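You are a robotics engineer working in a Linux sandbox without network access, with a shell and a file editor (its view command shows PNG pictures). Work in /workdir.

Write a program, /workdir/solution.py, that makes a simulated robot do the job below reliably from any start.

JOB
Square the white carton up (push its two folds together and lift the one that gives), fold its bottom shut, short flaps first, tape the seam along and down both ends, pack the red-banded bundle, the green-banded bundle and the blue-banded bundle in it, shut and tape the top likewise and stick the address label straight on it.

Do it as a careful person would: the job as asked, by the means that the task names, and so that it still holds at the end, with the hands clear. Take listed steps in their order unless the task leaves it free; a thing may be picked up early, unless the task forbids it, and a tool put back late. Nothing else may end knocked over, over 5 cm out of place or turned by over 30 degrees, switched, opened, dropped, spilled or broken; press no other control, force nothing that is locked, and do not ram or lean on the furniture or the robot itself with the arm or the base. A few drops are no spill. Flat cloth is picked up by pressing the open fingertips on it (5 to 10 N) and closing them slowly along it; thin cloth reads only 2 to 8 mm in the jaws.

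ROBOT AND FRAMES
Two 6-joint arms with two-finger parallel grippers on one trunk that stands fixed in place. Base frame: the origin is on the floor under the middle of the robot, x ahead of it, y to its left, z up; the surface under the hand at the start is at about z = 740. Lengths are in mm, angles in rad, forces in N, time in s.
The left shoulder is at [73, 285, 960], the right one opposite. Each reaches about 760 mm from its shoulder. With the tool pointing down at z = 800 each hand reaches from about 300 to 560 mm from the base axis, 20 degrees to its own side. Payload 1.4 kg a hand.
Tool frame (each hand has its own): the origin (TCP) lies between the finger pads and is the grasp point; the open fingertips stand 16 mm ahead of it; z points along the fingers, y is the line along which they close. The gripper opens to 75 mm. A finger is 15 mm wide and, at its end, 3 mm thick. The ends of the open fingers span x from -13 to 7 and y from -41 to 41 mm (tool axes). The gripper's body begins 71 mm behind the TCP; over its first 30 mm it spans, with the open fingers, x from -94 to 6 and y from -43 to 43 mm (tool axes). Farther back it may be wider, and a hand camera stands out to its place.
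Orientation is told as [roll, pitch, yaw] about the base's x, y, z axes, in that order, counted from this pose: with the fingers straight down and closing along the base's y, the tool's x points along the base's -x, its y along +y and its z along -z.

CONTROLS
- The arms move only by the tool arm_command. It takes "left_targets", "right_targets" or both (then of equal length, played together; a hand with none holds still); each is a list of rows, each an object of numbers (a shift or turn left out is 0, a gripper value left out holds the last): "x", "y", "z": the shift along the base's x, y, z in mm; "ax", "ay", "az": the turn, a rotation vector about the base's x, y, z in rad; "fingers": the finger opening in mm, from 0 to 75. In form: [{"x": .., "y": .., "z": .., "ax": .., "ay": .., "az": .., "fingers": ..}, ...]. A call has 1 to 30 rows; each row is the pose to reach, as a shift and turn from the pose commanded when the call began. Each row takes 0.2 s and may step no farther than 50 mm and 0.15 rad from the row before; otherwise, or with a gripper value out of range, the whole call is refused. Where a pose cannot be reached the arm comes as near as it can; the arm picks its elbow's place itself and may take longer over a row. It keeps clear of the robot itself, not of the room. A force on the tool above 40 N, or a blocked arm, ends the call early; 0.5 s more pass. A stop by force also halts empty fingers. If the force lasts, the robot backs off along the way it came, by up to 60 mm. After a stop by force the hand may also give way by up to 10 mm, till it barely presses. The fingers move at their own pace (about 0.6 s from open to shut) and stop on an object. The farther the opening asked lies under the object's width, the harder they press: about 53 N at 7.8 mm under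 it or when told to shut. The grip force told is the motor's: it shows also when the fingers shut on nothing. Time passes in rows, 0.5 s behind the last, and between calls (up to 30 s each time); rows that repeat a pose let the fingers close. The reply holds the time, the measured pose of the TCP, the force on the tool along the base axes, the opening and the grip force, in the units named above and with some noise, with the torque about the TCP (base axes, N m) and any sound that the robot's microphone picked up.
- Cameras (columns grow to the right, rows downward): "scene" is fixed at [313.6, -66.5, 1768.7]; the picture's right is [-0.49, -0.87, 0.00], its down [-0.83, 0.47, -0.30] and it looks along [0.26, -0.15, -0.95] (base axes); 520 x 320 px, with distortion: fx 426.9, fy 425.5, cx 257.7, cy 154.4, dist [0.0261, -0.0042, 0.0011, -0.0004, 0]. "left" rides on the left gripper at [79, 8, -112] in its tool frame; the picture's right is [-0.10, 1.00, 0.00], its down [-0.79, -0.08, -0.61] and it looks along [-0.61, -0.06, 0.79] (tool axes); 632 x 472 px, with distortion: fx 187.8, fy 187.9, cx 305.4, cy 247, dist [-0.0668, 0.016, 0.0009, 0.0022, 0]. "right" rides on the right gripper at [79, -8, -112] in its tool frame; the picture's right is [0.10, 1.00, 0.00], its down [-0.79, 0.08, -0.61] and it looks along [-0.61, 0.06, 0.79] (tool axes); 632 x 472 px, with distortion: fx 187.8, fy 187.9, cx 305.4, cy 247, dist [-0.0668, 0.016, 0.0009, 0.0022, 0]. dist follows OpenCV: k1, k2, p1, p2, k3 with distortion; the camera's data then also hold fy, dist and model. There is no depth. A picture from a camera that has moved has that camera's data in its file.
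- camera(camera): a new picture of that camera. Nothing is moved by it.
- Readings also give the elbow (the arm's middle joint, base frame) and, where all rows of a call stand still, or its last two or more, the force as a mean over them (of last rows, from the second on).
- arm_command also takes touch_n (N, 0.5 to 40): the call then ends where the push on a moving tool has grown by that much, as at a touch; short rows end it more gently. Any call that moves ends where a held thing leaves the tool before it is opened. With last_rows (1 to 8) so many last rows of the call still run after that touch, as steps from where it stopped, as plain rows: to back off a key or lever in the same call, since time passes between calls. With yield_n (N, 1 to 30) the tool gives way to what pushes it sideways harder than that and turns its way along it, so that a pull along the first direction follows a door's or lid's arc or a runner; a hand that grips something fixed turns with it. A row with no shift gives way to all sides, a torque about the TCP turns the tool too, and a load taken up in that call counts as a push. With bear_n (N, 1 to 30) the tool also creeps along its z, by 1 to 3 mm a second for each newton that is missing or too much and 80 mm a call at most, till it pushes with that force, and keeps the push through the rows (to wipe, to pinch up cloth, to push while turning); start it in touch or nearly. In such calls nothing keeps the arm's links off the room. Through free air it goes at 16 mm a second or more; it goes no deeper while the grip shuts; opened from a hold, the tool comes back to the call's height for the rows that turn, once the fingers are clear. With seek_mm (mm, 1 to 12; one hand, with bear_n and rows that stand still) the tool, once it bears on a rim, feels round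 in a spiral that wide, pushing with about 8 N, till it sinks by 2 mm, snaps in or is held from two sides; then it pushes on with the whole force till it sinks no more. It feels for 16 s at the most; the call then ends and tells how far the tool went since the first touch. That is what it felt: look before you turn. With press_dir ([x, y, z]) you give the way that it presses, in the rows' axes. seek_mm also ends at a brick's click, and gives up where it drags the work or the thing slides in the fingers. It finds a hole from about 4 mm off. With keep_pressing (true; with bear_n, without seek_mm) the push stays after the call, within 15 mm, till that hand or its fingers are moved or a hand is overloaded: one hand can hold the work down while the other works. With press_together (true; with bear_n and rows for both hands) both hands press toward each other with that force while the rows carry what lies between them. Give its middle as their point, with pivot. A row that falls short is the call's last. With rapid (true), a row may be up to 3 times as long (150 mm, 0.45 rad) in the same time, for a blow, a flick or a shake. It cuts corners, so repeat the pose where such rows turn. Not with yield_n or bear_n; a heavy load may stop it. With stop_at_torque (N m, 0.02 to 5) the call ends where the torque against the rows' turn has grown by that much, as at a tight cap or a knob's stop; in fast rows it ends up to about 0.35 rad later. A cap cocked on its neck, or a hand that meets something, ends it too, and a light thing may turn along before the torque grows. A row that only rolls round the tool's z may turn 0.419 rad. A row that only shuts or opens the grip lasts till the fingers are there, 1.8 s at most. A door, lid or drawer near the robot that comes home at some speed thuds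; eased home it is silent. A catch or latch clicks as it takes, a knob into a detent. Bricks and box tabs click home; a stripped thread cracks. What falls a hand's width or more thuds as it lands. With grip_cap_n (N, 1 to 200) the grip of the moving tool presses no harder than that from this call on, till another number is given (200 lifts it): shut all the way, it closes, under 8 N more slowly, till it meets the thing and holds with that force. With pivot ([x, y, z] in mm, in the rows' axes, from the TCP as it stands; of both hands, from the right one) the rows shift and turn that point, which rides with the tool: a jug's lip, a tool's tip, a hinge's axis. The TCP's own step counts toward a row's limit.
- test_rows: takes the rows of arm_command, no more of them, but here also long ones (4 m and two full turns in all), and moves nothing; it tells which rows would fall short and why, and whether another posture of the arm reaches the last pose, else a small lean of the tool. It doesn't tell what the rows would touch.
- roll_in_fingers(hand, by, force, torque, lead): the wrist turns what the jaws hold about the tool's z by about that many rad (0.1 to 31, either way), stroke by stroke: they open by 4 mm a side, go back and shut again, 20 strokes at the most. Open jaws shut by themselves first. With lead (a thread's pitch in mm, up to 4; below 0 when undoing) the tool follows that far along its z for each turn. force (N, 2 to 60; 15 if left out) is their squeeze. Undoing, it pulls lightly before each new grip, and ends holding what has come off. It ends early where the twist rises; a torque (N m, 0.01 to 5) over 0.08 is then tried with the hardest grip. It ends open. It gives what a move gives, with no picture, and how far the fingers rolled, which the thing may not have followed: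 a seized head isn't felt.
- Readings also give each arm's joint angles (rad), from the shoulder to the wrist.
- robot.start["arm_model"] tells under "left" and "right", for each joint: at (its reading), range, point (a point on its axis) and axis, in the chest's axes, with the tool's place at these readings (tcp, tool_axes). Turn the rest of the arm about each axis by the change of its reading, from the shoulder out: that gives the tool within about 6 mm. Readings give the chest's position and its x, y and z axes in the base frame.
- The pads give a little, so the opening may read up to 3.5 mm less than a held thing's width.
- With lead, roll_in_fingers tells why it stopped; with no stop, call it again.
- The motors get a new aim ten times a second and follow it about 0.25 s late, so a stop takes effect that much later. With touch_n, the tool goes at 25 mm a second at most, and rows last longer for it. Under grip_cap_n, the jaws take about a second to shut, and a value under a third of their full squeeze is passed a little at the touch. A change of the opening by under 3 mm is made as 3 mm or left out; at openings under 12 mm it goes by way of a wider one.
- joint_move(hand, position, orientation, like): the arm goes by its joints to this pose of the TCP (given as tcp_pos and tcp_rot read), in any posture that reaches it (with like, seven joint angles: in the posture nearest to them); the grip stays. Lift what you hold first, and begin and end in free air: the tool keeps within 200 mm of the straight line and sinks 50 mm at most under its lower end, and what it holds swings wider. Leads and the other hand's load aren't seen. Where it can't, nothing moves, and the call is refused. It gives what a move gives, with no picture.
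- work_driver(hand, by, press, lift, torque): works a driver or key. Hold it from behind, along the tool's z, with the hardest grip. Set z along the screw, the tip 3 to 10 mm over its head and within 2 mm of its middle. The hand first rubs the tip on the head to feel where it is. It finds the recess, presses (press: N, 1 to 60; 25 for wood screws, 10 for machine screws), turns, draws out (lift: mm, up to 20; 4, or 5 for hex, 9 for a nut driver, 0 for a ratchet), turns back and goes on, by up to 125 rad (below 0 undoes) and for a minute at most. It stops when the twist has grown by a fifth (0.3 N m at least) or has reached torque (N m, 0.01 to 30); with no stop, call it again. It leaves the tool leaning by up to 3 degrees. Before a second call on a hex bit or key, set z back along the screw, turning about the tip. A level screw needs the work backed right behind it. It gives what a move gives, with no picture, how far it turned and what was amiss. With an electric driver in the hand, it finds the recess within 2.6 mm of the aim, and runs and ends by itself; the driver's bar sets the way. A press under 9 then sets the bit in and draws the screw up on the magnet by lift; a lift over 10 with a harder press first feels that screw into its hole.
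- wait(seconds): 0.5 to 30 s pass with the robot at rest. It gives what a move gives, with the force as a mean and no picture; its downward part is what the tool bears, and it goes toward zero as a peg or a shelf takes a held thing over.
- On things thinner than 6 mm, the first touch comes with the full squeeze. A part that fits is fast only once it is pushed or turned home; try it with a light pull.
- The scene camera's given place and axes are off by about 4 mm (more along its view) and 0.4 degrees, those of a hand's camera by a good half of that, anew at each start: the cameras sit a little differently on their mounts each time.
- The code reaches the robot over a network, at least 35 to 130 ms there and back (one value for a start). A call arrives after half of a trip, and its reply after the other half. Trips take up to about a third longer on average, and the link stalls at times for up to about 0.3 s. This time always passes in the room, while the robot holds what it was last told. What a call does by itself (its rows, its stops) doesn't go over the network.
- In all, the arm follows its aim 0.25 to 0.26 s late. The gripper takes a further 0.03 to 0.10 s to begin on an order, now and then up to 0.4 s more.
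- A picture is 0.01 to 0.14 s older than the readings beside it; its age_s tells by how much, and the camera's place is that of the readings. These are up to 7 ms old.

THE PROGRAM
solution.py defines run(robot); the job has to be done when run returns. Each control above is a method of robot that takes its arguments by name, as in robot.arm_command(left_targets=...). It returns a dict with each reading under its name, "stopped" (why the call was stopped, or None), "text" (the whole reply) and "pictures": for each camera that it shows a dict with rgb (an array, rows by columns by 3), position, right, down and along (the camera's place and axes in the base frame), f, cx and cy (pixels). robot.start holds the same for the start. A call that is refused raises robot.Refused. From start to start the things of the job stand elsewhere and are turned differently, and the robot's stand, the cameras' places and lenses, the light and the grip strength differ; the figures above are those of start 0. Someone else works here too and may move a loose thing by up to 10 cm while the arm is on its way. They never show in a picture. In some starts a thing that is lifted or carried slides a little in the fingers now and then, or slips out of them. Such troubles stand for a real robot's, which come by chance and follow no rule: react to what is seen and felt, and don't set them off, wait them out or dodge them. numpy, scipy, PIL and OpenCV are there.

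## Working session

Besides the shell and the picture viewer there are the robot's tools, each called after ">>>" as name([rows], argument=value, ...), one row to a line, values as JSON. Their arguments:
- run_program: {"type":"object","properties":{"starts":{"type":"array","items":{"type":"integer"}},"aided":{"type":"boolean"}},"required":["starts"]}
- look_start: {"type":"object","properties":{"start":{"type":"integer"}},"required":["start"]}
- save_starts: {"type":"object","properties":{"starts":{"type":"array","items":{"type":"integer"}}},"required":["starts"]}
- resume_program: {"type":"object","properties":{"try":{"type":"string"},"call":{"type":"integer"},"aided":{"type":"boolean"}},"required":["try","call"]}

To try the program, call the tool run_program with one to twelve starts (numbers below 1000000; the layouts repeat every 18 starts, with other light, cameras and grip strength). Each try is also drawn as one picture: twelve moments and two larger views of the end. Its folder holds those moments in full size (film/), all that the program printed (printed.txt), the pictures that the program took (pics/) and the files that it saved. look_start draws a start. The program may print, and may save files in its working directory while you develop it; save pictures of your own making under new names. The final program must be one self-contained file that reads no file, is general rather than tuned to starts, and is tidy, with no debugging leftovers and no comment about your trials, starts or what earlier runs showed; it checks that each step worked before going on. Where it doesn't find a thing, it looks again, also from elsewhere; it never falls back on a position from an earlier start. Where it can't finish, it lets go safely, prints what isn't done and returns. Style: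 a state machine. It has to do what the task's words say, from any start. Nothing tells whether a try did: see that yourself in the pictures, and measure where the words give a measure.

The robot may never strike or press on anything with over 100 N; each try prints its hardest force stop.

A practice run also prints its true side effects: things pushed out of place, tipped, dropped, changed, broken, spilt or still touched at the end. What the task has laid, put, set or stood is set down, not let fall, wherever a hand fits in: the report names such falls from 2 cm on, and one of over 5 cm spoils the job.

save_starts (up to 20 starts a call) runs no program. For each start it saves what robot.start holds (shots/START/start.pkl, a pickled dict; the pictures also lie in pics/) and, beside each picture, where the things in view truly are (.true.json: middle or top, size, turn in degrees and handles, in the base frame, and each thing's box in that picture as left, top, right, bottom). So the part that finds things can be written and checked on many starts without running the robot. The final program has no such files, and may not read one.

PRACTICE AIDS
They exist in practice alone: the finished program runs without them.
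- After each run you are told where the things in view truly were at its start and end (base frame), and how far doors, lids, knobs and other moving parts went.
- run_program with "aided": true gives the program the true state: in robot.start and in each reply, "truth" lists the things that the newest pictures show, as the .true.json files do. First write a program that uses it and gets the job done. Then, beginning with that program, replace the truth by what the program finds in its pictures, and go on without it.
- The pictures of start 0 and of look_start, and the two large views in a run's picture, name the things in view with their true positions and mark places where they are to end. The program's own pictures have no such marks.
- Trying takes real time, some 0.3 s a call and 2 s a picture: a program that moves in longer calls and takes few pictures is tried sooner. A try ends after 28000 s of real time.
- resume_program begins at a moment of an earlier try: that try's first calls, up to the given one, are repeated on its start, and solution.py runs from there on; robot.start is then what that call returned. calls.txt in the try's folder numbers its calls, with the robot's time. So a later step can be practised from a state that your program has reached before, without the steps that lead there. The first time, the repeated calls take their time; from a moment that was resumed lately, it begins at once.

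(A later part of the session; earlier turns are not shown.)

View /workdir/v/a.png

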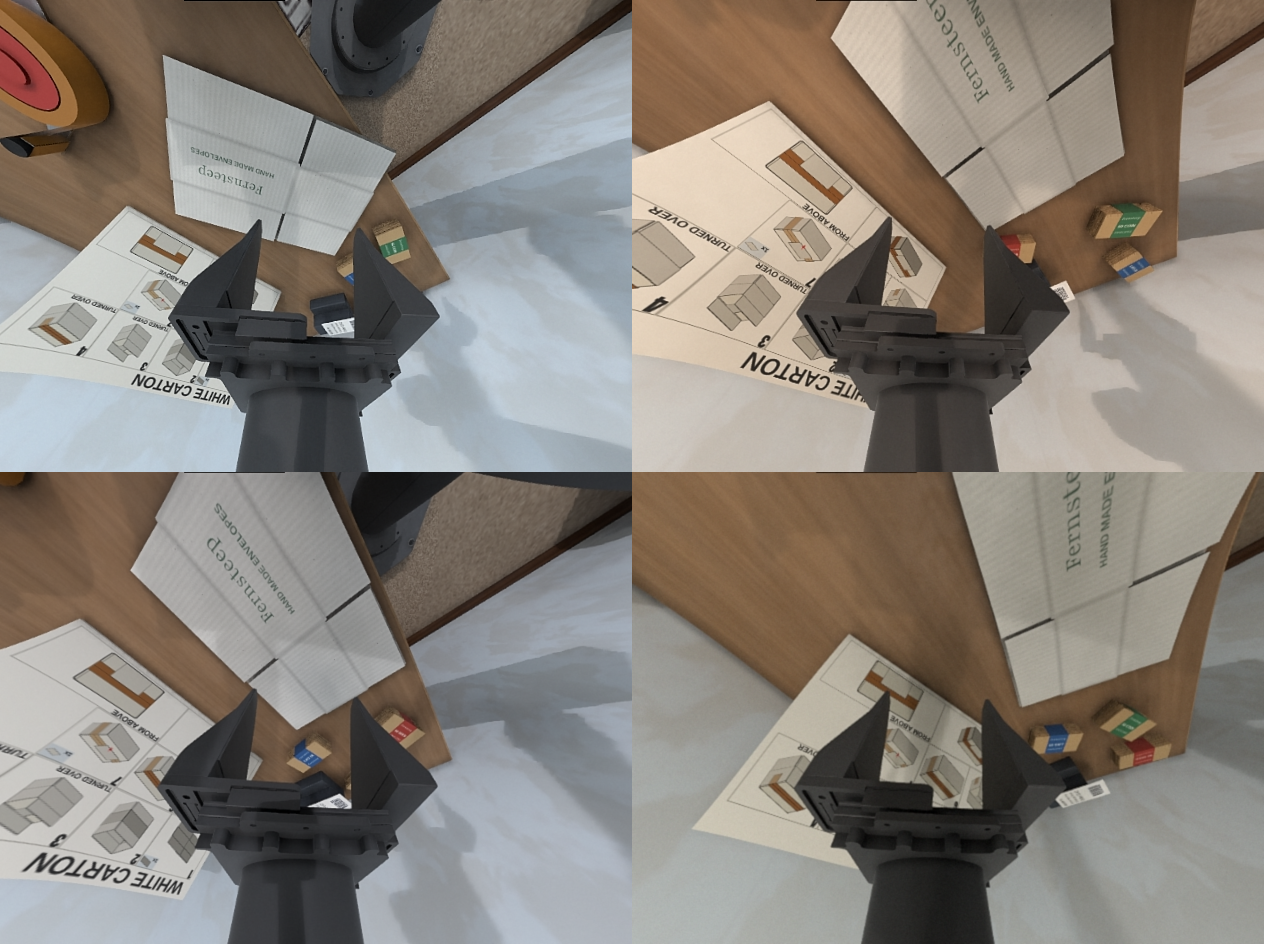

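```bash
mkdir -p /workdir/dev && cd /workdir && cat > dev/lib.py <<'E'
import math, pickle, time
import numpy as np
import cv2
from scipy.spatial.transform import Rotation as Rot
np.set_printoptions(precision=2, suppress=True, linewidth=200)
R0 = np.diag([-1.0, 1.0, -1.0])
Z = np.array([0, 0, 1.0])
def unit(v):
    v = np.asarray(v, float); return v / np.linalg.norm(v)
def rv(v): return Rot.from_rotvec(np.asarray(v, float)).as_matrix()
def logm(R): return Rot.from_matrix(R).as_rotvec()
def rz(a): return rv([0, 0, a])
def rpy2R(r): return Rot.from_euler('xyz', r).as_matrix() @ R0
def R2rpy(R): return Rot.from_matrix(R @ R0).as_euler('xyz')
def frame(z, x=None, y=None):
    z = unit(z)
    if x is not None:
        x = unit(np.asarray(x, float) - z * np.dot(x, z)); y = np.cross(z, x)
    else:
        y = unit(np.asarray(y, float) - z * np.dot(y, z)); x = np.cross(y, z)
    return np.column_stack([x, y, z])
LO = np.array([-2.583, -1.536, 0.035, -1.536, 0.035, -2.059])
HI = np.array([3.019, 2.059, 3.054, 1.536, 3.107, 2.059])
CHEST = np.array([0, 0, 960.0])
def model(h):
    s = 1 if h == 'left' else -1
    P = np.array([[60, 300*s, -40.9], [80, 300*s, 0], [80, 300*s, 264], [20, 300*s, 509], [-19.5, 300*s, 583], [20, 264.7*s, 583]]) + CHEST
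    A = np.array([[0, 0, -s], [0, 1, 0], [0, 1, 0], [0, 1, 0], [-s, 0, 0], [0, 1, 0]], float)
    return P, A, np.array([64, 133.7*s, 583]) + CHEST, np.array([[1, 0, 0], [0, 0, -s], [0, s, 0]], float)
MODEL = {h: model(h) for h in ('left', 'right')}
def axrot(a, t):
    K = np.array([[0, -a[2], a[1]], [a[2], 0, -a[0]], [-a[1], a[0], 0]])
    return np.eye(3) + math.sin(t) * K + (1 - math.cos(t)) * K @ K
def fk(h, q, full=False):
    P, A, t, T = MODEL[h]
    R = np.eye(3); o = np.zeros(3); ps = []; as_ = []
    for i in range(6):
        p = R @ P[i] + o; a = R @ A[i]; ps.append(p); as_.append(a)
        R = R @ axrot(A[i], q[i]); o = p - R @ P[i]
    p = R @ t + o
    if full: return p, R @ T, np.array(ps), np.array(as_)
    return p, R @ T
def jac(h, q):
    p, R, ps, as_ = fk(h, q, True)
    return np.vstack([np.cross(as_, p - ps).T, as_.T])
def ik_all(h, p, R):
    """closed form; returns list of (margin, q)"""
    s = 1 if h == 'left' else -1
    w = np.asarray(p) - R @ np.array([44.0, 0, 166.3])   # where axes 5 and 6 cross
    d = w - (np.array([60, 300*s, 0]) + CHEST)
    out = []
    for flip in (0, 1):
        th = math.atan2(d[1], d[0]) + flip * math.pi
        th = (th + math.pi) % (2*math.pi) - math.pi
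        Rb = rz(th).T @ R; db = rz(th).T @ d
        z = Rb[:, 2]
        q4 = math.acos(np.clip(-s * z[1], -1, 1))
        phi = math.atan2(z[0], z[2])
        Rw = axrot([0, 1, 0], phi) @ axrot([-s, 0, 0], q4)
        M = Rw.T @ Rb @ MODEL[h][3].T
        q5 = math.atan2(M[0, 2], M[0, 0])
        r = db[0] - 20 - 74 * math.sin(phi); zz = db[2] - 74 * math.cos(phi)
        L1, L2 = 264.0, math.hypot(245, 60); off = math.atan2(60, 245)
        c = (r*r + zz*zz - L1*L1 - L2*L2) / (2*L1*L2)
        if abs(c) > 1: 
            out.append((1 - abs(c) - 0.2, None)); continue
        e = math.acos(c)
        q1 = math.atan2(r, zz) - math.atan2(L2*math.sin(e), L1 + L2*math.cos(e))
        q2 = e + off
        q3 = (phi - q1 - q2 + math.pi) % (2*math.pi) - math.pi
        q = np.array([-s * th, q1, q2, q3, q4, q5])
        m = min((q - LO).min(), (HI - q).min(), e - 0.2)
        out.append((m, q))
    return out
def ik(h, p, R):
    return max(ik_all(h, p, R), key=lambda t: t[0])
def q6(r, h):
    a = r[h + '_joint angles']; return np.array([a[0], a[1], a[3], a[4], a[5], a[6]])
def q7(q): return [float(x) for x in (q[0], q[1], 0, q[2], q[3], q[4], q[5])]
CAM_P = {'left': np.array([79, 8, -112.0]), 'right': np.array([79, -8, -112.0])}
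CAM_A = {'left': unit([-0.61, -0.06, 0.79]), 'right': unit([-0.61, 0.06, 0.79])}
E
cat > /tmp/t.py <<'E'
exec(open('/workdir/dev/lib.py').read())
for s in [0,1,5]:
    st=pickle.load(open(f'/workdir/shots/{s}/start.pkl','rb'))
    for h in ['left','right']:
        q=q6(st,h); p,R=fk(h,q)
        print(p,st[h+'_tcp_pos'],R2rpy(R),st[h+'_tcp_rot'],q,ik(h,p,R))
E
python3 /tmp/t.py
```

```text
[273.5   17.09 955.96] [273.5, 17.4, 956.1] [-0.   -0.01 -0.  ] [-0.002, -0.007, -0.004] [0.83 0.42 1.4  1.31 1.57 0.83] (np.float64(0.22899999999999965), array([0.83, 0.42, 1.4 , 1.31, 1.57, 0.83]))
[ 347.49 -400.13  954.3 ] [347.7, -399.8, 954.5] [-0.    0.    0.01] [-0.005, 0.002, 0.007] [-0.29  0.29  1.6   1.26  1.58 -0.3 ] (np.float64(0.2780000000000009), array([-0.29,  0.29,  1.6 ,  1.26,  1.58, -0.3 ]))
[266.75  64.72 985.16] [266.7, 64.2, 985.0] [ 0. -0.  0.] [0.004, -0.004, 0.0] [0.76 0.28 1.49 1.38 1.58 0.76] (np.float64(0.15899999999999936), array([0.76, 0.28, 1.49, 1.38, 1.58, 0.76]))
[ 333.12 -211.19  978.46] [333.3, -211.1, 979.0] [ 0.    0.01 -0.  ] [0.004, 0.004, -0.002] [0.27 0.22 1.58 1.34 1.57 0.27] (np.float64(0.19699999999999962), array([0.27, 0.22, 1.58, 1.34, 1.57, 0.27]))
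[252.77 473.2  951.56] [252.8, 473.2, 951.6] [0.02 0.   0.01] [0.018, 0.004, 0.005] [-0.62  0.08  1.85  1.2   1.59 -0.62] (np.float64(0.3370000000000002), array([-0.62,  0.08,  1.85,  1.2 ,  1.59, -0.62]))
[ 397.55 -300.32  950.5 ] [397.8, -300.0, 950.9] [-0.01  0.01  0.01] [-0.007, 0.005, 0.007] [ 0.    0.43  1.41  1.3   1.58 -0.  ] (np.float64(0.23599999999999932), array([ 0.  ,  0.43,  1.41,  1.3 ,  1.58, -0.  ]))
```

```bash
cd /workdir && cat > dev/bot.py <<'E'
class Bot:
    def __init__(s, robot):
        s.robot = robot; s.r = robot.start; s.n = 0; s.log = []
        s.cmd = {h: s.pose(h) for h in ('left', 'right')}
        s.grip = {h: 75.0 for h in ('left', 'right')}
        s.truth = {}
        s.take(robot.start)
    def take(s, r):
        s.r = {**s.r, **r}
        tr = r.get('truth')
        if tr:
            for t in (tr['things'] if isinstance(tr, dict) else tr): s.truth[t['name']] = t
    def pose(s, h):
        return np.array(s.r[h + '_tcp_pos'], float), rpy2R(s.r[h + '_tcp_rot'])
    def force(s, h): return np.array(s.r[h + '_contact_force'], float)
    def q(s, h): return q6(s.r, h)
    def rows(s, paths, fingers=None, **kw):
        """paths: hand -> list of (p, R[, fingers])"""
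        n = max(len(v) for v in paths.values())
        for a in range(0, n, 30):
            args = {}
            for h, P in paths.items():
                P = (P + [P[-1]] * (n - len(P)))[a:a+30]
                p0, Rc = s.cmd[h]; rows = []
                for e in P:
                    d = e[0] - p0; w = logm(e[1] @ Rc.T)
                    row = dict(x=d[0], y=d[1], z=d[2], ax=w[0], ay=w[1], az=w[2])
                    if len(e) > 2 and e[2] is not None: row['fingers'] = e[2]
                    rows.append({k: float(v) for k, v in row.items()})
                args[h + '_targets'] = rows
            r = s.robot.arm_command(**args, **kw); s.take(r); s.n += 1
            for h, P in paths.items():
                e = (P + [P[-1]] * (n - len(P)))[a:a+30][-1]
                s.cmd[h] = (e[0].copy(), e[1].copy())
            if r['stopped']:
                print('STOP', r['stopped'])
                for h in paths: s.cmd[h] = s.pose(h)
                return r
        return r
    def line(s, a, b, step=40, turn=0.12, f=None):
        w = logm(b[1] @ a[1].T)
        n = max(1, math.ceil(max(np.linalg.norm(b[0] - a[0]) / step, np.linalg.norm(w) / turn)))
        return [(a[0] + (b[0] - a[0]) * k / n, rv(w * k / n) @ a[1], f) for k in range(1, n + 1)]
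    def jline(s, h, a, b, step=40, turn=0.12, f=None):
        qa = ik(h, *a)[1]; m, qb = ik(h, *b)
        if m < 0: raise RuntimeError(f'unreachable {h} {b[0]} {m} {qb}')
        n = 1
        while True:
            P = [fk(h, qa + (qb - qa) * k / n) for k in range(n + 1)]
            if all(np.linalg.norm(u[0] - v[0]) < step and np.linalg.norm(logm(u[1] @ v[1].T)) < turn for u, v in zip(P, P[1:])): break
            n += 1
        return [(p, R, f) for p, R in P[1:]]
    def go(s, h, p, R=None, f=None, step=40, turn=0.12, joint=False, **kw):
        R = s.cmd[h][1] if R is None else R
        b = (np.array(p, float), R)
        P = s.jline(h, s.cmd[h], b, step, turn, f) if joint else s.line(s.cmd[h], b, step, turn, f)
        r = s.rows({h: P}, **kw)
        s.show(h)
        return r
    def show(s, h):
        p, R = s.pose(h)
        print(f"[{s.n}] t={s.r['t']} {h} p={p} err={p - s.cmd[h][0]} rerr={np.degrees(logm(R @ s.cmd[h][1].T))} F={s.force(h)} M={s.r[h+'_moment']} o={s.r[h+'_opening']} g={s.r[h+'_grasp_force']}")
    def snap(s, cam, name=None):
        r = s.robot.camera(camera=cam); s.take(r); s.n += 1
        pic = r['pictures'][cam]
        if name:
            cv2.imwrite(name + '.png', pic['rgb'][..., ::-1])
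            pickle.dump(dict(pic=pic, truth=r.get('truth'), r={k: v for k, v in s.r.items() if k not in ('pictures', 'truth')}), open(name + '.pkl', 'wb'))
        return pic
def look_pose(h, cam, target, near=None):
    """a reachable tool pose whose camera stands at cam and looks at target"""
    a = unit(np.asarray(target, float) - cam); best = None
    C = frame(CAM_A[h], x=[1, 0, 0])
    for k in np.arange(0, 6.28, 0.1):
        R = frame(a, x=[math.cos(k), math.sin(k), 0.3*math.sin(3*k)]) @ C.T if False else rv(a * k) @ frame(a, x=[0.1, 0.2, 1]) @ C.T
        p = cam - R @ CAM_P[h]
        m, q = ik(h, p, R)
        if q is None: continue
        sc = min(m, 0.2) + (0.0 if near is None else -0.05 * np.linalg.norm(logm(R @ near.T)))
        if p[2] < 800: sc -= 1
        if best is None or sc > best[0]: best = (sc, p, R, m)
    return best
E
cat > /tmp/t.py <<'E'
exec(open('/workdir/dev/lib.py').read());exec(open('/workdir/dev/bot.py').read())
L=np.array([576,-476,873.]); n=np.array([-.707,.707,0]); u=np.array([-.707,-.707,0])
for du in (-110,0,110):
  for dz in (-60,60):
    t=L+u*du+Z*dz+n*(-dz*0.35+40)
    b=look_pose('right',t+n*170+Z*110,t,R0)
    print(du,dz,b[0],b[1],b[2][:,2],b[3], (b[1]-L)@n)
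E
python3 /tmp/t.py
```

```text
-110 -60 0.15922166365707557 [ 568.87 -314.88  843.59] [ 0.14 -0.34 -0.93] 0.2609970668230989 118.9578599564015
-110 60 0.13933838714018537 [ 601.18 -342.26  963.92] [ 0.41 -0.09 -0.91] 0.2976379508859344 76.7536487370186
0 -60 0.16430297097923946 [ 489.9  -394.53  844.33] [ 0.02 -0.53 -0.85] 0.5237355118991238 118.47661154454504
0 60 0.15664550344691203 [ 521.18 -421.89  963.52] [ 0.18 -0.29 -0.94] 0.2086845202328731 77.01409050427647
110 -60 0.16430297097923946 [ 412.13 -472.3   844.33] [ 0.02 -0.53 -0.85] 0.855780932941737 118.47661154454508
110 60 0.16430297097923946 [ 441.82 -501.99  964.33] [ 0.02 -0.53 -0.85] 0.37237938775788715 76.48929554454506
```

```bash
cd /workdir && cat > dev/e1.py <<'E'
def run(robot):
    b = Bot(robot)
    print(robot.start.get('truth'))
    L=np.array([576,-476,873.]); n=np.array([-.707,.707,0]); u=np.array([-.707,-.707,0])
    k=0
    for du,dz in ((-110,60),(-110,-60),(0,-60),(0,60),(110,60),(110,-60)):
        t=L+u*du+Z*dz+n*(-dz*0.35+40)
        c=look_pose('right',t+n*150+Z*95,t,R0)
        r=b.go('right',c[1],c[2],joint=True)
        if k==0: print(r['text'], r.keys(), r['pictures'].keys())
        b.snap('right',f'leaf{k}'); k+=1
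    b.go('right',[350,-400,950],R0,joint=True)
    G=np.array([146,-551,769.])
    for k,(off,t) in enumerate([([-30,0,250],[0,0,0]),([60,-20,170],[80,-30,0]),([130,130,170],[80,-30,0]),([50,170,170],[50,0,0]),([250,-20,190],[100,-30,0]),([30,-190,170],[50,-30,0]),([-60,20,200],[-80,20,0])]):
        c=look_pose('right',G+off,G+t,b.cmd['right'][1]); print(c)
        if c is None or c[3]<0.02 or c[1][2]<825: continue
        try:
            r=b.go('right',c[1],c[2],joint=True)
        except Exception as e: print(e); continue
        b.snap('right',f'gun{k}')
    b.go('right',[350,-400,950],R0,joint=True)
    G=np.array([735,-76,815.])
    for k,(off,t) in enumerate([([-150,60,170],[0,0,0]),([-200,80,90],[0,0,-20]),([-160,-60,130],[0,0,-20]),([-100,160,100],[0,0,-20])]):
        c=look_pose('left',G+off,G+t,b.cmd['left'][1]); print(c)
        if c is None or c[3]<0.02 or c[1][2]<825: continue
        try:
            r=b.go('left',c[1],c[2],joint=True)
        except Exception as e: print(e); continue
        b.snap('left',f'lab{k}')
E
cat > mk.sh <<'E'
#!/bin/bash
cd /workdir/dev; cat lib.py bot.py "$@" > ../solution.py; python3 -m py_compile ../solution.py
E
chmod +x mk.sh; ./mk.sh e1.py
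```

```text
(no output)
```

>>> run_program(starts=[9], aided=true)

```text
start 9: the program ran to its end; ended at 43 s after 30 calls; force stops 0; side effects: none; picture: runs/003_start9/film.png
truly, at the start (base frame, mm): red-banded bundle middle [495.0, 30.0, 757.0], turned 66.0 degrees; white carton inside top [345.0, -142.0, 818.0], turned -135.0 degrees; green-banded bundle middle [691.0, 24.0, 757.0], turned -104.0 degrees; blue-banded bundle middle [598.0, -149.0, 757.0], turned -34.0 degrees; address label middle [735.0, -76.0, 815.0], turned -134.0 degrees; white carton left wall middle [401.0, -149.0, 748.0], turned to 2.0 degrees (shut 90.0, open 0.0); white carton front bottom flap middle [313.0, -111.0, 742.0], turned to 0.0 degrees (shut 90.0, open 0.0); white carton left bottom flap middle [341.0, -89.0, 748.0], turned to 0.0 degrees (shut 90.0, open 0.0); white carton back wall middle [271.0, -280.0, 751.0], turned to 178.0 degrees (shut 90.0, open 0.0); white carton front top flap middle [439.0, -236.0, 742.0], turned to 0.0 degrees (shut 90.0, open 0.0); white carton left top flap middle [461.0, -208.0, 748.0], turned to 0.0 degrees (shut 90.0, open 0.0); white carton back bottom flap middle [208.0, -218.0, 751.0], turned to 0.0 degrees (shut 90.0, open 0.0); white carton back top flap middle [334.0, -343.0, 751.0], turned to 0.0 degrees (shut 90.0, open 0.0); carton leaflet middle [576.0, -476.0, 873.0], turned -135.0 degrees; red tape gun middle [146.0, -551.0, 769.0], turned -23.0 degrees
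truly, at the end (base frame, mm): white carton middle [373.0, -166.0, 742.0], turned -138.0 degrees; red-banded bundle middle [571.0, 95.0, 757.0], turned 56.0 degrees; white carton inside top [343.0, -133.0, 818.0], turned -138.0 degrees; green-banded bundle middle [722.0, 48.0, 757.0], turned -104.0 degrees; blue-banded bundle middle [598.0, -149.0, 757.0], turned -34.0 degrees; address label middle [745.0, -79.0, 815.0], turned -144.0 degrees; label feeder middle [754.0, -94.0, 777.0], turned -134.0 degrees; white carton back top flap middle [320.0, -332.0, 751.0], turned to 0.4 degrees (shut 90.0, open 0.0); carton leaflet middle [576.0, -478.0, 873.0], turned -134.0 degrees; white carton back wall middle [261.0, -265.0, 751.0], turned to 178.0 degrees (shut 90.0, open 0.0); white carton front top flap middle [432.0, -232.0, 742.0], turned to 0.0 degrees (shut 90.0, open 0.0); white carton left top flap middle [456.0, -206.0, 748.0], turned to 0.0 degrees (shut 90.0, open 0.0); red tape gun middle [136.0, -546.0, 769.0], turned -33.0 degrees; white carton left wall middle [399.0, -143.0, 748.0], turned to 2.0 degrees (shut 90.0, open 0.0); white carton back bottom flap middle [202.0, -199.0, 751.0], turned to 0.0 degrees (shut 90.0, open 0.0); white carton left bottom flap middle [343.0, -79.0, 748.0], turned to 0.0 degrees (shut 90.0, open 0.0)
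truly, parts that move: white carton left wall turns from 90 (shut) to 0 (open) degrees: 2 at the start, 2 to 2 on the way, 2 at the end; white carton front bottom flap turns from 90 (shut) to 0 (open) degrees: 0 at the start, 0 to 0 on the way, 0 at the end; white carton left bottom flap turns from 90 (shut) to 0 (open) degrees: 0 at the start, 0 to 0 on the way, 0 at the end; white carton back wall turns from 90 (shut) to 0 (open) degrees: 178 at the start, 178 to 178 on the way, 178 at the end; white carton front top flap turns from 90 (shut) to 0 (open) degrees: 0 at the start, 0 to 0 on the way, 0 at the end; white carton left top flap turns from 90 (shut) to 0 (open) degrees: 0 at the start, 0 to 0 on the way, 0 at the end; white carton back bottom flap turns from 90 (shut) to 0 (open) degrees: 0 at the start, 0 to 0 on the way, 0 at the end; white carton back top flap turns from 90 (shut) to 0 (open) degrees: 0 at the start, 0 to 0.4 on the way, 0.4 at the end
481.08,  845.11]), array([[-0.58, -0.71, -0.4 ],
       [ 0.05,  0.45, -0.89],
       [ 0.81, -0.54, -0.23]]), np.float64(0.311374555165572))
[18] t=20.9 right p=[ 192.  -483.1  844.8] err=[-0.01 -2.02 -0.31] rerr=[ 0.15  0.63 -0.26] F=[ 2.5  2.  -2.6] M=[0.06, 0.03, -0.03] o=75.0 g=0.1
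(np.float64(0.14354876763068547), array([ 309.42, -582.12,  853.03]), array([[ 0.11, -0.76, -0.64],
       [-0.68,  0.42, -0.61],
       [ 0.73,  0.5 , -0.47]]), np.float64(0.24496381715811255))
[20] t=23.7 right p=[ 310.9 -580.4  854.8] err=[1.48 1.72 1.77] rerr=[-0.37 -0.13  0.4 ] F=[-2.1  0.4 -0.7] M=[-0.08, -0.1, 0.05] o=75.0 g=0.0
(np.float64(0.12849463145909523), array([ 183.68, -650.25,  836.26]), array([[-0.64, -0.69, -0.33],
       [-0.77,  0.6 ,  0.23],
       [ 0.04,  0.4 , -0.92]]), np.float64(0.18187455602788227))
[22] t=26.5 right p=[ 183.  -648.3  834.2] err=[-0.68  1.95 -2.06] rerr=[0.31 0.34 0.  ] F=[-1.1  0.3 -0.3] M=[-0.03, 0.0, -0.03] o=75.0 g=0.0
(np.float64(0.16115830459869587), array([  68.23, -535.24,  832.93]), array([[-0.54, -0.69, -0.49],
       [-0.52,  0.72, -0.45],
       [ 0.67,  0.01, -0.75]]), np.float64(0.2960781695898578))
[24] t=28.7 right p=[  96.1 -563.9  830.6] err=[ 27.87 -28.66  -2.33] rerr=[ 6.18 -1.1   0.6 ] F=[-2.3 -1.8 -0.2] M=[-0.05, -0.02, 0.07] o=75.0 g=0.1
[26] t=31.8 right p=[ 371.7 -423.1  947.4] err=[ 21.7 -23.1  -2.6] rerr=[ 3.01 -5.31  3.23] F=[-4.1  0.  -1.1] M=[-0.06, -0.04, 0.04] o=75.0 g=0.1
(np.float64(-0.10844429100885994), array([672.22, -56.79, 887.13]), array([[-0.41, -0.8 ,  0.43],
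       [-0.6 , -0.13, -0.79],
       [ 0.69, -0.58, -0.43]]), np.float64(-0.022592274467604145))
(np.float64(0.1325362006604448), array([646.05, -46.78, 842.24]), array([[-0.79, -0.46,  0.4 ],
       [-0.54,  0.22, -0.82],
       [ 0.29, -0.86, -0.42]]), 0.23487297289403902)
[27] t=35.6 left p=[645.4 -47.4 845. ] err=[-0.65 -0.62  2.76] rerr=[ 0.29 -0.17 -0.13] F=[ 7.7 -2.2 -0.9] M=[0.06, 0.04, 0.05] o=75.0 g=0.0
(np.float64(-0.05620141727095184), array([ 673.07, -105.49,  853.89]), array([[-0.18, -0.69,  0.7 ],
       [-0.91, -0.15, -0.38],
       [ 0.37, -0.71, -0.6 ]]), np.float64(-0.01900772093316494))
(np.float64(0.05656310327950706), array([701.42, -11.1 , 841.56]), array([[ 0.39,  0.26,  0.88],
       [ 0.87, -0.41, -0.26],
       [ 0.29,  0.87, -0.39]]), np.float64(0.27720055147727574))
[29] t=42.5 left p=[701.2  -9.  833.6] err=[-0.22  2.1  -7.96] rerr=[-0.15  0.93  0.06] F=[ 0.5 -0.3 -0.9] M=[-0.02, 0.04, 0.0] o=75.0 g=0.0
```

```bash
cd /workdir && ls -R runs/003_start9 | head -100; cat runs/003_start9/printed.txt | cut -c1-400 | head -60; cat runs/003_start9/calls.txt | cut -c1-200
```

```text
runs/003_start9:
calls.txt
film
film.png
gun0.pkl
gun0.png
gun2.pkl
gun2.png
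gun3.pkl
gun3.png
gun4.pkl
gun4.png
gun5.pkl
gun5.png
gun6.pkl
gun6.png
lab1.pkl
lab1.png
lab3.pkl
lab3.png
leaf0.pkl
leaf0.png
leaf1.pkl
leaf1.png
leaf2.pkl
leaf2.png
leaf3.pkl
leaf3.png
leaf4.pkl
leaf4.png
leaf5.pkl
leaf5.png
pics
printed.txt
solution.py

runs/003_start9/film:
00_0s.png
01_5s.png
02_5s.png
03_11s.png
04_17s.png
05_24s.png
06_24s.png
07_29s.png
08_36s.png
09_42s.png
10_42s.png
11_43s.png

runs/003_start9/pics:
000_left.json
000_left.png
000_right.json
000_right.png
000_scene.json
000_scene.png
002_right.json
002_right.png
004_right.json
004_right.png
007_right.json
007_right.png
009_right.json
009_right.png
012_right.json
012_right.png
014_right.json
014_right.png
018_right.json
018_right.png
020_right.json
020_right.png
022_right.json
022_right.png
025_right.json
025_right.png
027_right.json
027_right.png
030_right.json
030_right.png
034_left.json
034_left.png
037_left.json
037_left.png
[{'name': 'red-banded bundle', 'centre': [495.0, 30.0, 757.0], 'size': [98.0, 55.0, 34.0], 'yaw': 66.0, 'tilt': 0, 'foot_top_z': [740.0, 774.0]}, {'name': 'white carton inside', 'top': [345.0, -142.0, 818.0], 'size': [208.0, 138.0], 'yaw': -135.0}, {'name': 'green-banded bundle', 'centre': [691.0, 24.0, 757.0], 'size': [98.0, 55.0, 34.0], 'yaw': -104.0, 'tilt': 0, 'foot_top_z': [740.0, 774.0]}, {'
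[1] t=2.8 right p=[ 616.9 -357.1  949.3] err=[ 0.56 -0.44 -0.95] rerr=[-0.21 -0.01  0.19] F=[-8.5  0.9 -2.6] M=[-0.03, -0.02, 0.04] o=75.0 g=0.0
t: 2.8
left_tcp_pos: [261.1, 78.3, 1011.9]
left_tcp_rot: [-0.007, 0.002, -0.004]
left_contact_force: [-1.1, -0.1, 0.1]
left_moment: [-0.02, 0.02, 0.04]
left_opening: 75.0
left_grasp_force: 0.0
left_joint angles: [0.733, 0.229, 0.0, 1.443, 1.466, 1.564, 0.73]
left_elbow: [118.9, 246.8, 1217.0]
right_tcp_pos: [616.9, -357.1, 949.3]
right_tcp_rot: [0.436, -0.231, -1.26]
right_contact_force: [-8.5, 0.9, -2.6]
right_moment: [-0.03, -0.02, 0.04]
right_opening: 75.0
right_grasp_force: 0.0
right_joint angles: [-0.175, 0.834, 0.0, 0.843, 0.976, 1.557, 1.038]
right_elbow: [271.9, -336.9, 1137.0]
right joints allow a turn about the tool's z of: [0.873, -3.142]
chest position: [0.2, 0.1, 960.0]
chest axes: [[1.0, 0.0, 0.0], [0.0, 1.0, 0.0], [0.0, 0.0, 1.0]] dict_keys(['stopped', 'text', 't', 'left_tcp_pos', 'left_tcp_rot', 'left_contact_force', 'left_moment', 'left_opening', 'left_grasp_force', 'left_joint angles', 'left_elbow', 'right_tcp_pos', 'right_tcp_rot', 'right_contact_force', 'right_moment', 'right_opening', 'right_grasp_force', 'right_joint angles', 'right_elbow', "right joints
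[3] t=5.0 right p=[ 584.9 -329.1  831.9] err=[0.96 0.01 2.29] rerr=[ 0.29 -0.37 -0.26] F=[-10.3  -0.7  -1.4] M=[0.03, -0.06, -0.02] o=75.0 g=0.1
[5] t=6.8 right p=[ 503.  -406.7  827.7] err=[-1.58  2.5  -2.73] rerr=[0.06 0.5  0.36] F=[ 3.6 -0.8  0.2] M=[0.11, -0.05, -0.05] o=75.0 g=0.2
[7] t=8.7 right p=[ 536.5 -437.3  952.3] err=[ 0.63 -0.73  2.69] rerr=[-0.53 -0.28  0.36] F=[-2.6  1.1 -3. ] M=[-0.05, -0.06, 0.03] o=75.0 g=0.0
[9] t=10.6 right p=[ 456.2 -514.8  948.7] err=[-0.3   1.86 -1.73] rerr=[0.48 0.21 0.1 ] F=[ 2.   0.5 -0.1] M=[0.01, -0.04, 0.01] o=75.0 g=0.0
[11] t=12.2 right p=[ 425.6 -488.   826.9] err=[-1.21 -1.03 -3.53] rerr=[0.44 0.41 0.12] F=[-0.8 -0.2 -0.4] M=[0.09, 0.01, 0.04] o=75.0 g=0.1
[13] t=14.3 right p=[ 348.7 -399.2  947.5] err=[-1.3  0.8 -2.5] rerr=[-0.11  0.29  0.11] F=[-0.6  1.1 -1.3] M=[-0.06, -0.03, -0.06] o=75.0 g=0.1
(np.float64(0.17293717908585382), array([ 126.47, -551.4 ,  882.11]), array([[-0.86, -0.02, -0.51],
       [ 0.01,  1.  , -0.07],
       [ 0.51, -0.06, -0.86]]), np.float64(0.4649966409698849))
[14] t=16.6 right p=[ 127.5 -552.3  883.8] err=[ 1.03 -0.9   1.69] rerr=[-0.18 -0.33  0.03] F=[ 1.5 -2.6 -0.1] M=[0.04, 0.0, -0.03] o=75.0 g=0.0
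(np.float64(0.19642433332912537), array([ 216.14, -579.65,  802.36]), array([[-0.86, -0.06, -0.51],
       [ 0.02,  0.99, -0.14],
       [ 0.51, -0.13, -0.85]]), np.float64(0.5548692852280568))
(np.float64(0.14680787158426797), array([ 243.25, -515.44,  844.88]), array([[-0.46, -0.69, -0.56],
       [ 0.12,  0.58, -0.8 ],
       [ 0.88, -0.43, -0.19]]), np.float64(0.21711246869222345))
[16] t=19.6 right p=[ 242.1 -515.3  845.7] err=[-1.15  0.14  0.82] rerr=[ 0.58  0.03 -0.51] F=[-2.9 -0.5  2.5] M=[-0.03, -0.04, -0.06] o=75.0 g=0.2
(np.float64(0.18927046128292468), array([ 192.01, -481.08,  845.11]), array([[-0.58, -0.71, -0.4 ],
       [ 0.05,  0.45, -0.89],
       [ 0.81, -0.54, -0.23]]), np.float64(0.311374555165572))
[18] t=20.9 right p=[ 192.  -483.1  844.8] err=[-0.01 -2.02 -0.31] rerr=[ 0.15  0.63 -0.26] F=[ 2.5  2.  -2.6] M=[0.06, 0.03, -0.03] o=75.0 g=0.1
(np.float64(0.14354876763068547), array([ 309.42, -582.12,  853.03]), array([[ 0.11, -0.76, -0.64],
       [-0.68,  0.42, -0.61],
       [ 0.73,  0.5 , -0.47]]), np.float64(0.24496381715811255))
[20] t=23.7 right p=[ 310.9 -580.4  854.8] err=[1.48 1.72 1.77] rerr=[-0.37 -0.13  0.4 ] F=[-2.1  0.4 -0.7] M=[-0.08, -0.1, 0.05] o=75.0 g=0.0
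(np.float64(0.12849463145909523), array([ 183.68, -650.25,  836.26]), array([[-0.64, -0.69, -0.33],
       [-0.77,  0.6 ,  0.23],
       [ 0.04,  0.4 , -0.92]]), np.float64(0.18187455602788227))
[22] t=26.5 right p=[ 183.  -648.3  834.2] err=[-0.68  1.95 -2.06] rerr=[0.31 0.34 0.  ] F=[-1.1  0.3 -0.3] M=[-0.03, 0.0, -0.03] o=75.0 g=0.0
(np.float64(0.16115830459869587), array([  68.23, -535.24,  832.93]), array([[-0.54, -0.69, -0.49],
       [-0.52,  0.72, -0.45],
       [ 0.67,  0.01, -0.75]]), np.float64(0.2960781695898578))
[24] t=28.7 right p=[  96.1 -563.9  830.6] err=[ 27.87 -28.66  -2.33] rerr=[ 6.18 -1.1   0.6 ] F=[-2.3 -1.8 -0.2] M=[-0.05, -0.02, 0.07] o=75.0 g=0.1
[26] t=31.8 right p=[ 371.7 -423.1  947.4] err=[ 21.7 -23.1  -2.6] rerr=[ 3.01 -5.31  3.23] F=[-4.1  0.  -1.1] M=[-0.06, -0.04, 0.04] o=75.0 g=0.1
(np.float64(-0.10844429100885994), array([672.22, -56.79, 887.13]), array([[-0.41, -0.8 ,  0.43],
       [-0.6 , -0.13, -0.79],
       [ 0.69, -0.58, -0.43]]), np.float64(-0.022592274467604145))
(np.float64(0.1325362006604448), array([646.05, -46.78, 842.24]), array([[-0.79, -0.46,  0.4 ],
1 2.8 s arm_command
2 3.1 s camera
3 5.0 s arm_command
4 5.1 s camera
5 6.8 s arm_command
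6 6.9 s camera
7 8.7 s arm_command
8 8.9 s camera
9 10.6 s arm_command
10 10.7 s camera
11 12.2 s arm_command
12 12.3 s camera
13 14.3 s arm_command
14 16.6 s arm_command
15 16.8 s camera
16 19.6 s arm_command
17 19.8 s camera
18 20.9 s arm_command
19 21.0 s camera
20 23.7 s arm_command
21 23.8 s camera
22 26.5 s arm_command
23 26.7 s camera
24 28.7 s arm_command
25 28.9 s camera
26 31.8 s arm_command
27 35.6 s arm_command
28 35.8 s camera
29 42.5 s arm_command
30 42.6 s camera
```

View /workdir/runs/003_start9/film.png

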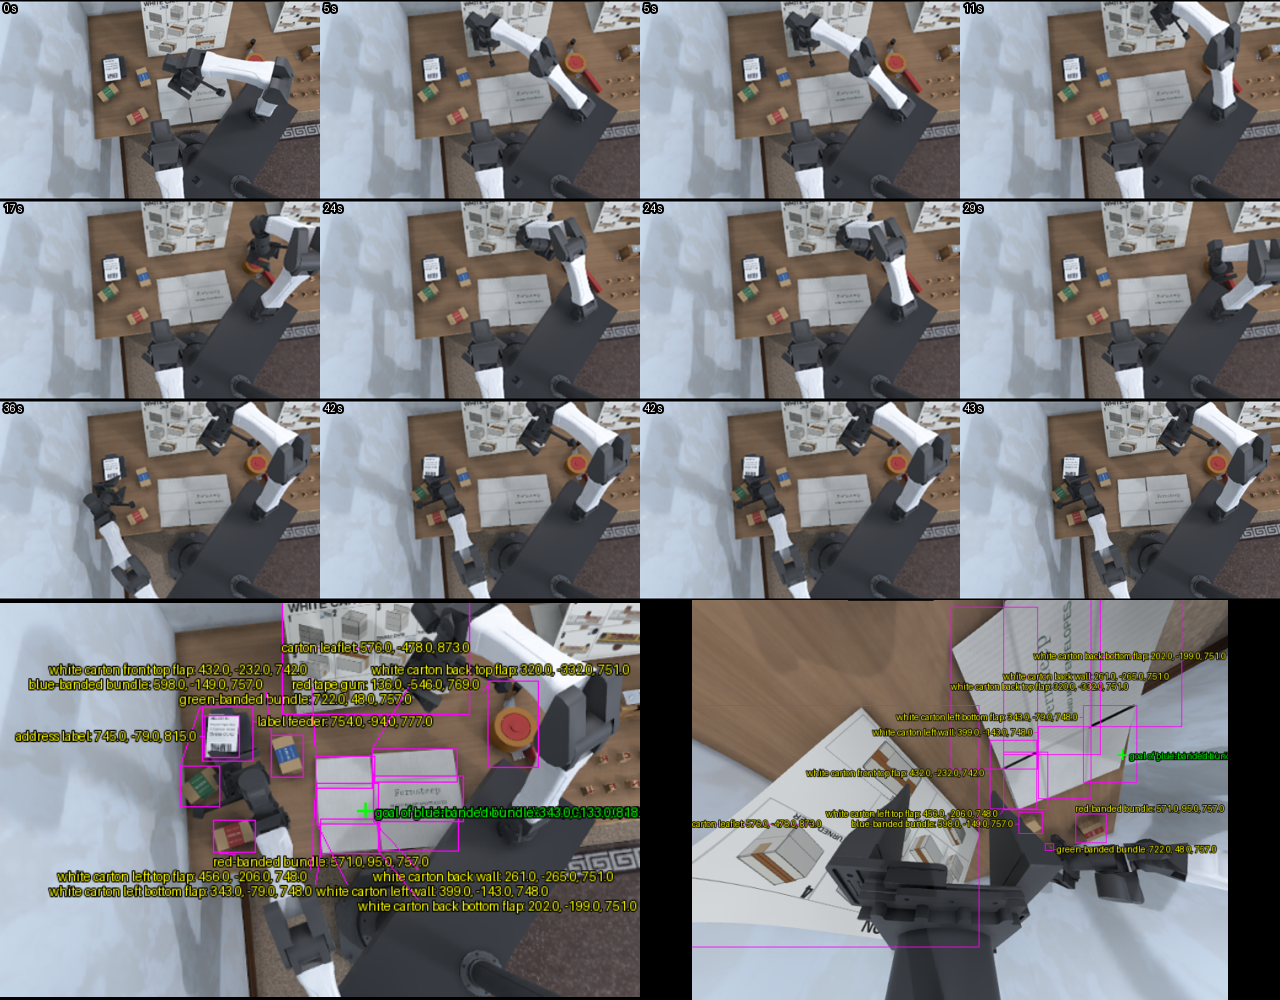

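```bash
cd /workdir && cat > dev/vw.py <<'E'
import pickle, numpy as np, cv2
def proj(pic, P):
    P=np.asarray(P,float)-pic['position']
    x=P@pic['right']; y=P@pic['down']; z=P@pic['along']
    z=np.where(z>1,z,1e-3)
    u=x/z; v=y/z; r2=u*u+v*v
    k1,k2,p1,p2,k3=pic['dist']
    g=1+k1*r2+k2*r2*r2
    uu=u*g+2*p1*u*v+p2*(r2+2*u*u); vv=v*g+p1*(r2+2*v*v)+2*p2*u*v
    return np.stack([pic['f']*uu+pic['cx'],pic['fy']*vv+pic['cy']],-1)
def rect(pic, o, u, v, w, h, s):
    a,b=np.meshgrid((np.arange(int(w*s))/s-w/2),(np.arange(int(h*s))/s-h/2))
    P=np.asarray(o)+a[...,None]*np.asarray(u)+b[...,None]*np.asarray(v)
    m=proj(pic,P).astype(np.float32)
    return cv2.remap(pic['rgb'],m[...,0],m[...,1],cv2.INTER_CUBIC)
def save(n,im): cv2.imwrite(n,im[...,::-1])
def tile(ims,c):
    h=max(i.shape[0] for i in ims); w=max(i.shape[1] for i in ims)
    W=np.zeros((h*((len(ims)+c-1)//c),w*c,3),np.uint8)
    for k,i in enumerate(ims): W[k//c*h:k//c*h+i.shape[0],k%c*w:k%c*w+i.shape[1]]=i
    return W
E
cat > /tmp/t.py <<'E'
import sys; sys.path.insert(0,'/workdir/dev')
from vw import *
L=np.array([576,-476,873.]); n=np.array([-.707,.707,0]); u=np.array([-.707,-.707,0])
v=np.array([0,0,-0.89])+n*0.45
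ims=[rect(pickle.load(open(f'/workdir/runs/003_start9/leaf{k}.pkl','rb'))['pic'],L+n*29,u,v,460,330,1.7) for k in range(6)]
save('/workdir/v/a.png',tile(ims,2))
E
python3 /tmp/t.py
```

```text
(no output)
```

View /workdir/v/a.png

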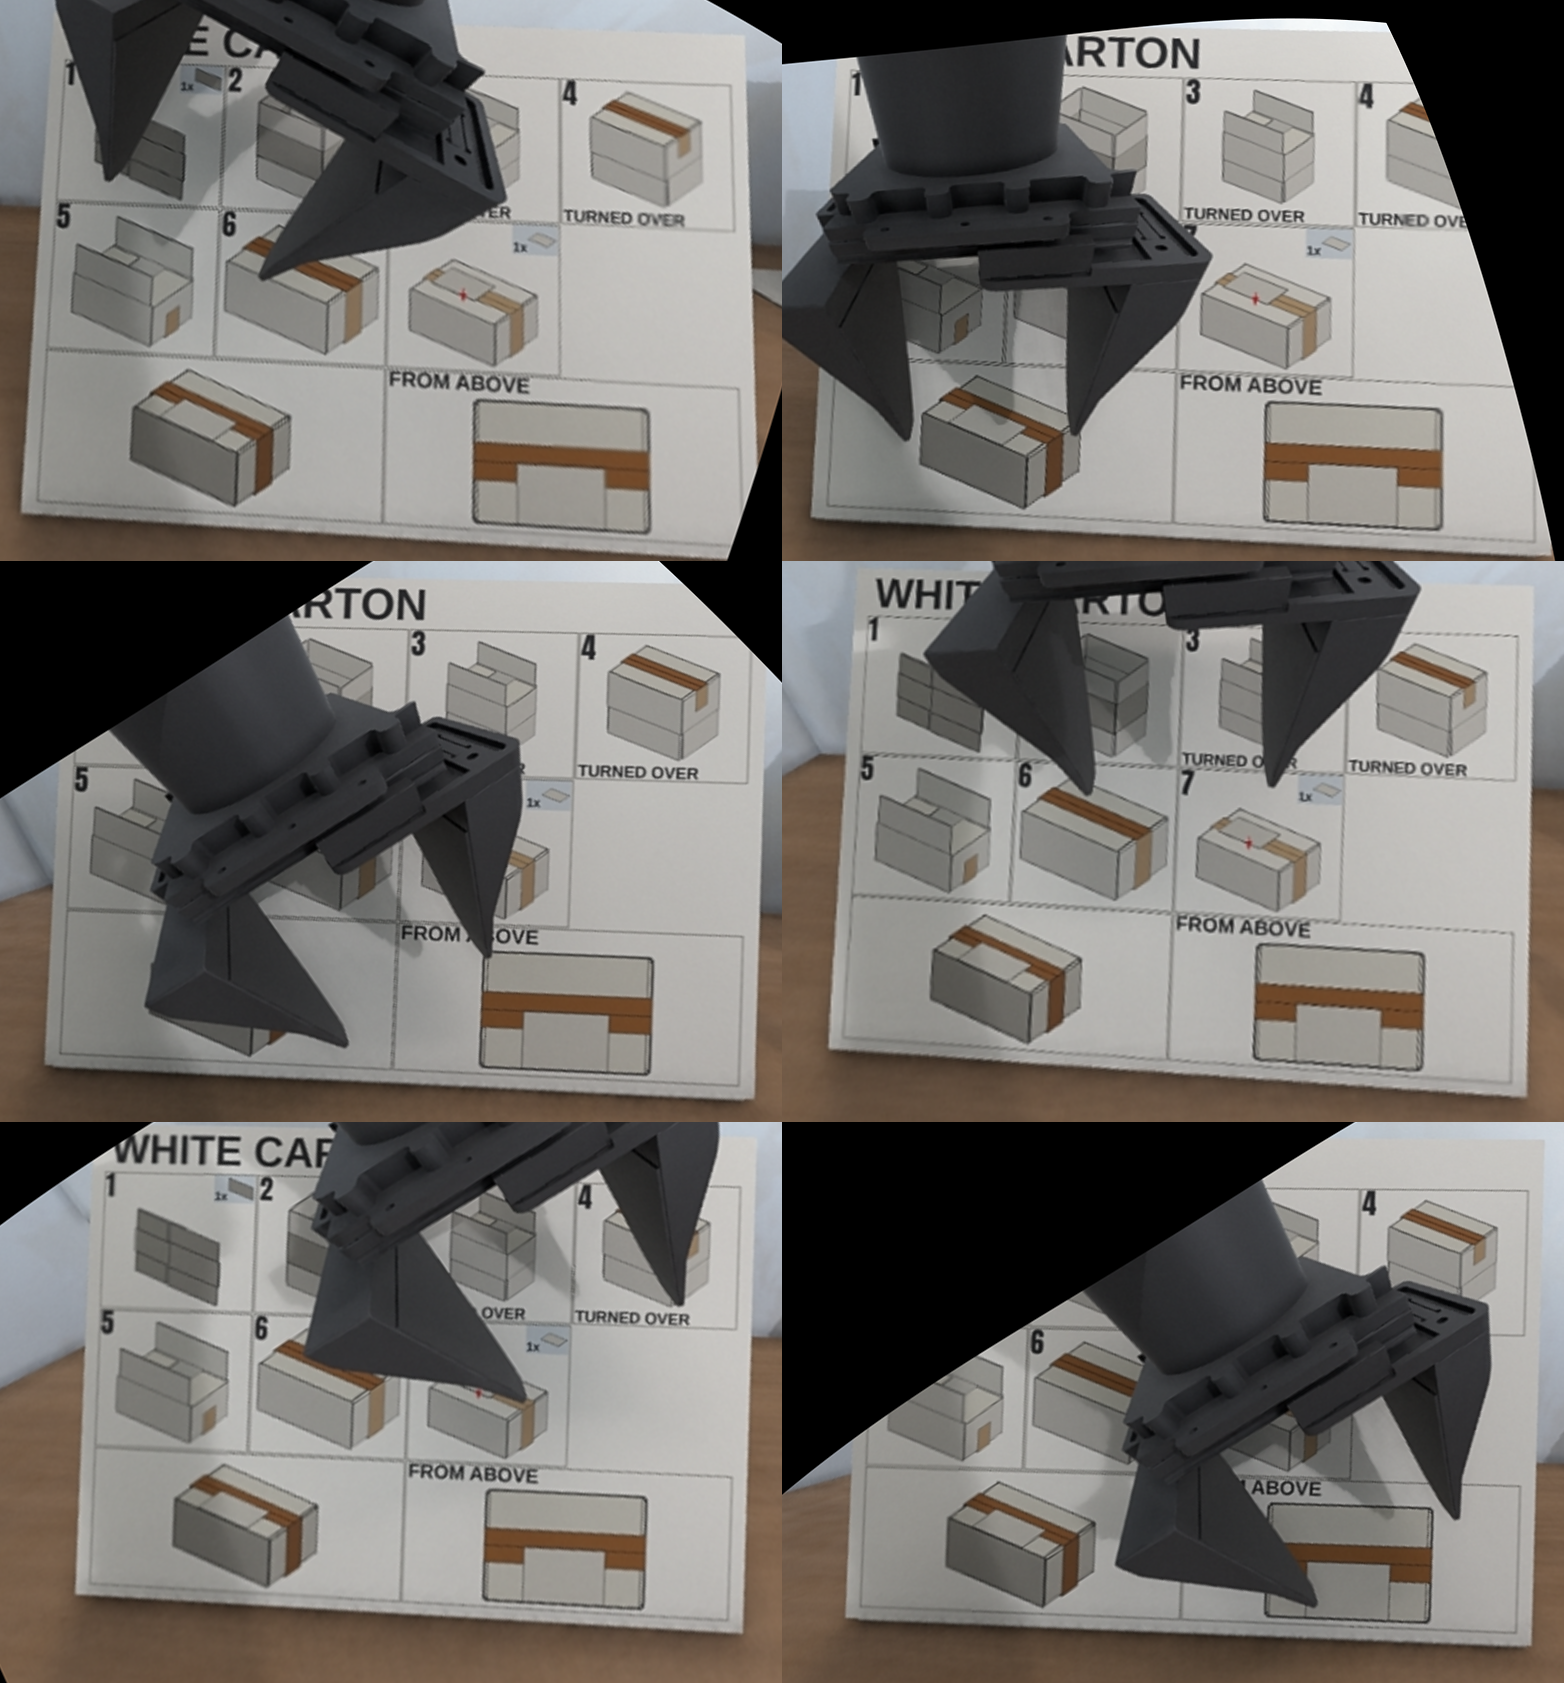

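```bash
cd /workdir && cat > /tmp/t.py <<'E'
import sys; sys.path.insert(0,'/workdir/dev')
from vw import *
ims=[pickle.load(open(f'/workdir/runs/003_start9/{k}.pkl','rb'))['pic']['rgb'][::-1,::-1] for k in 'gun0 gun2 gun3 gun4 gun5 gun6'.split()]
save('/workdir/v/a.png',tile(ims,2))
ims=[cv2.resize(pickle.load(open(f'/workdir/runs/003_start9/{k}.pkl','rb'))['pic']['rgb'][::-1,::-1][100:400,150:500],None,fx=2,fy=2,interpolation=cv2.INTER_CUBIC) for k in 'lab1 lab3'.split()]
save('/workdir/v/b.png',tile(ims,2))
E
python3 /tmp/t.py
```

```text
(no output)
```

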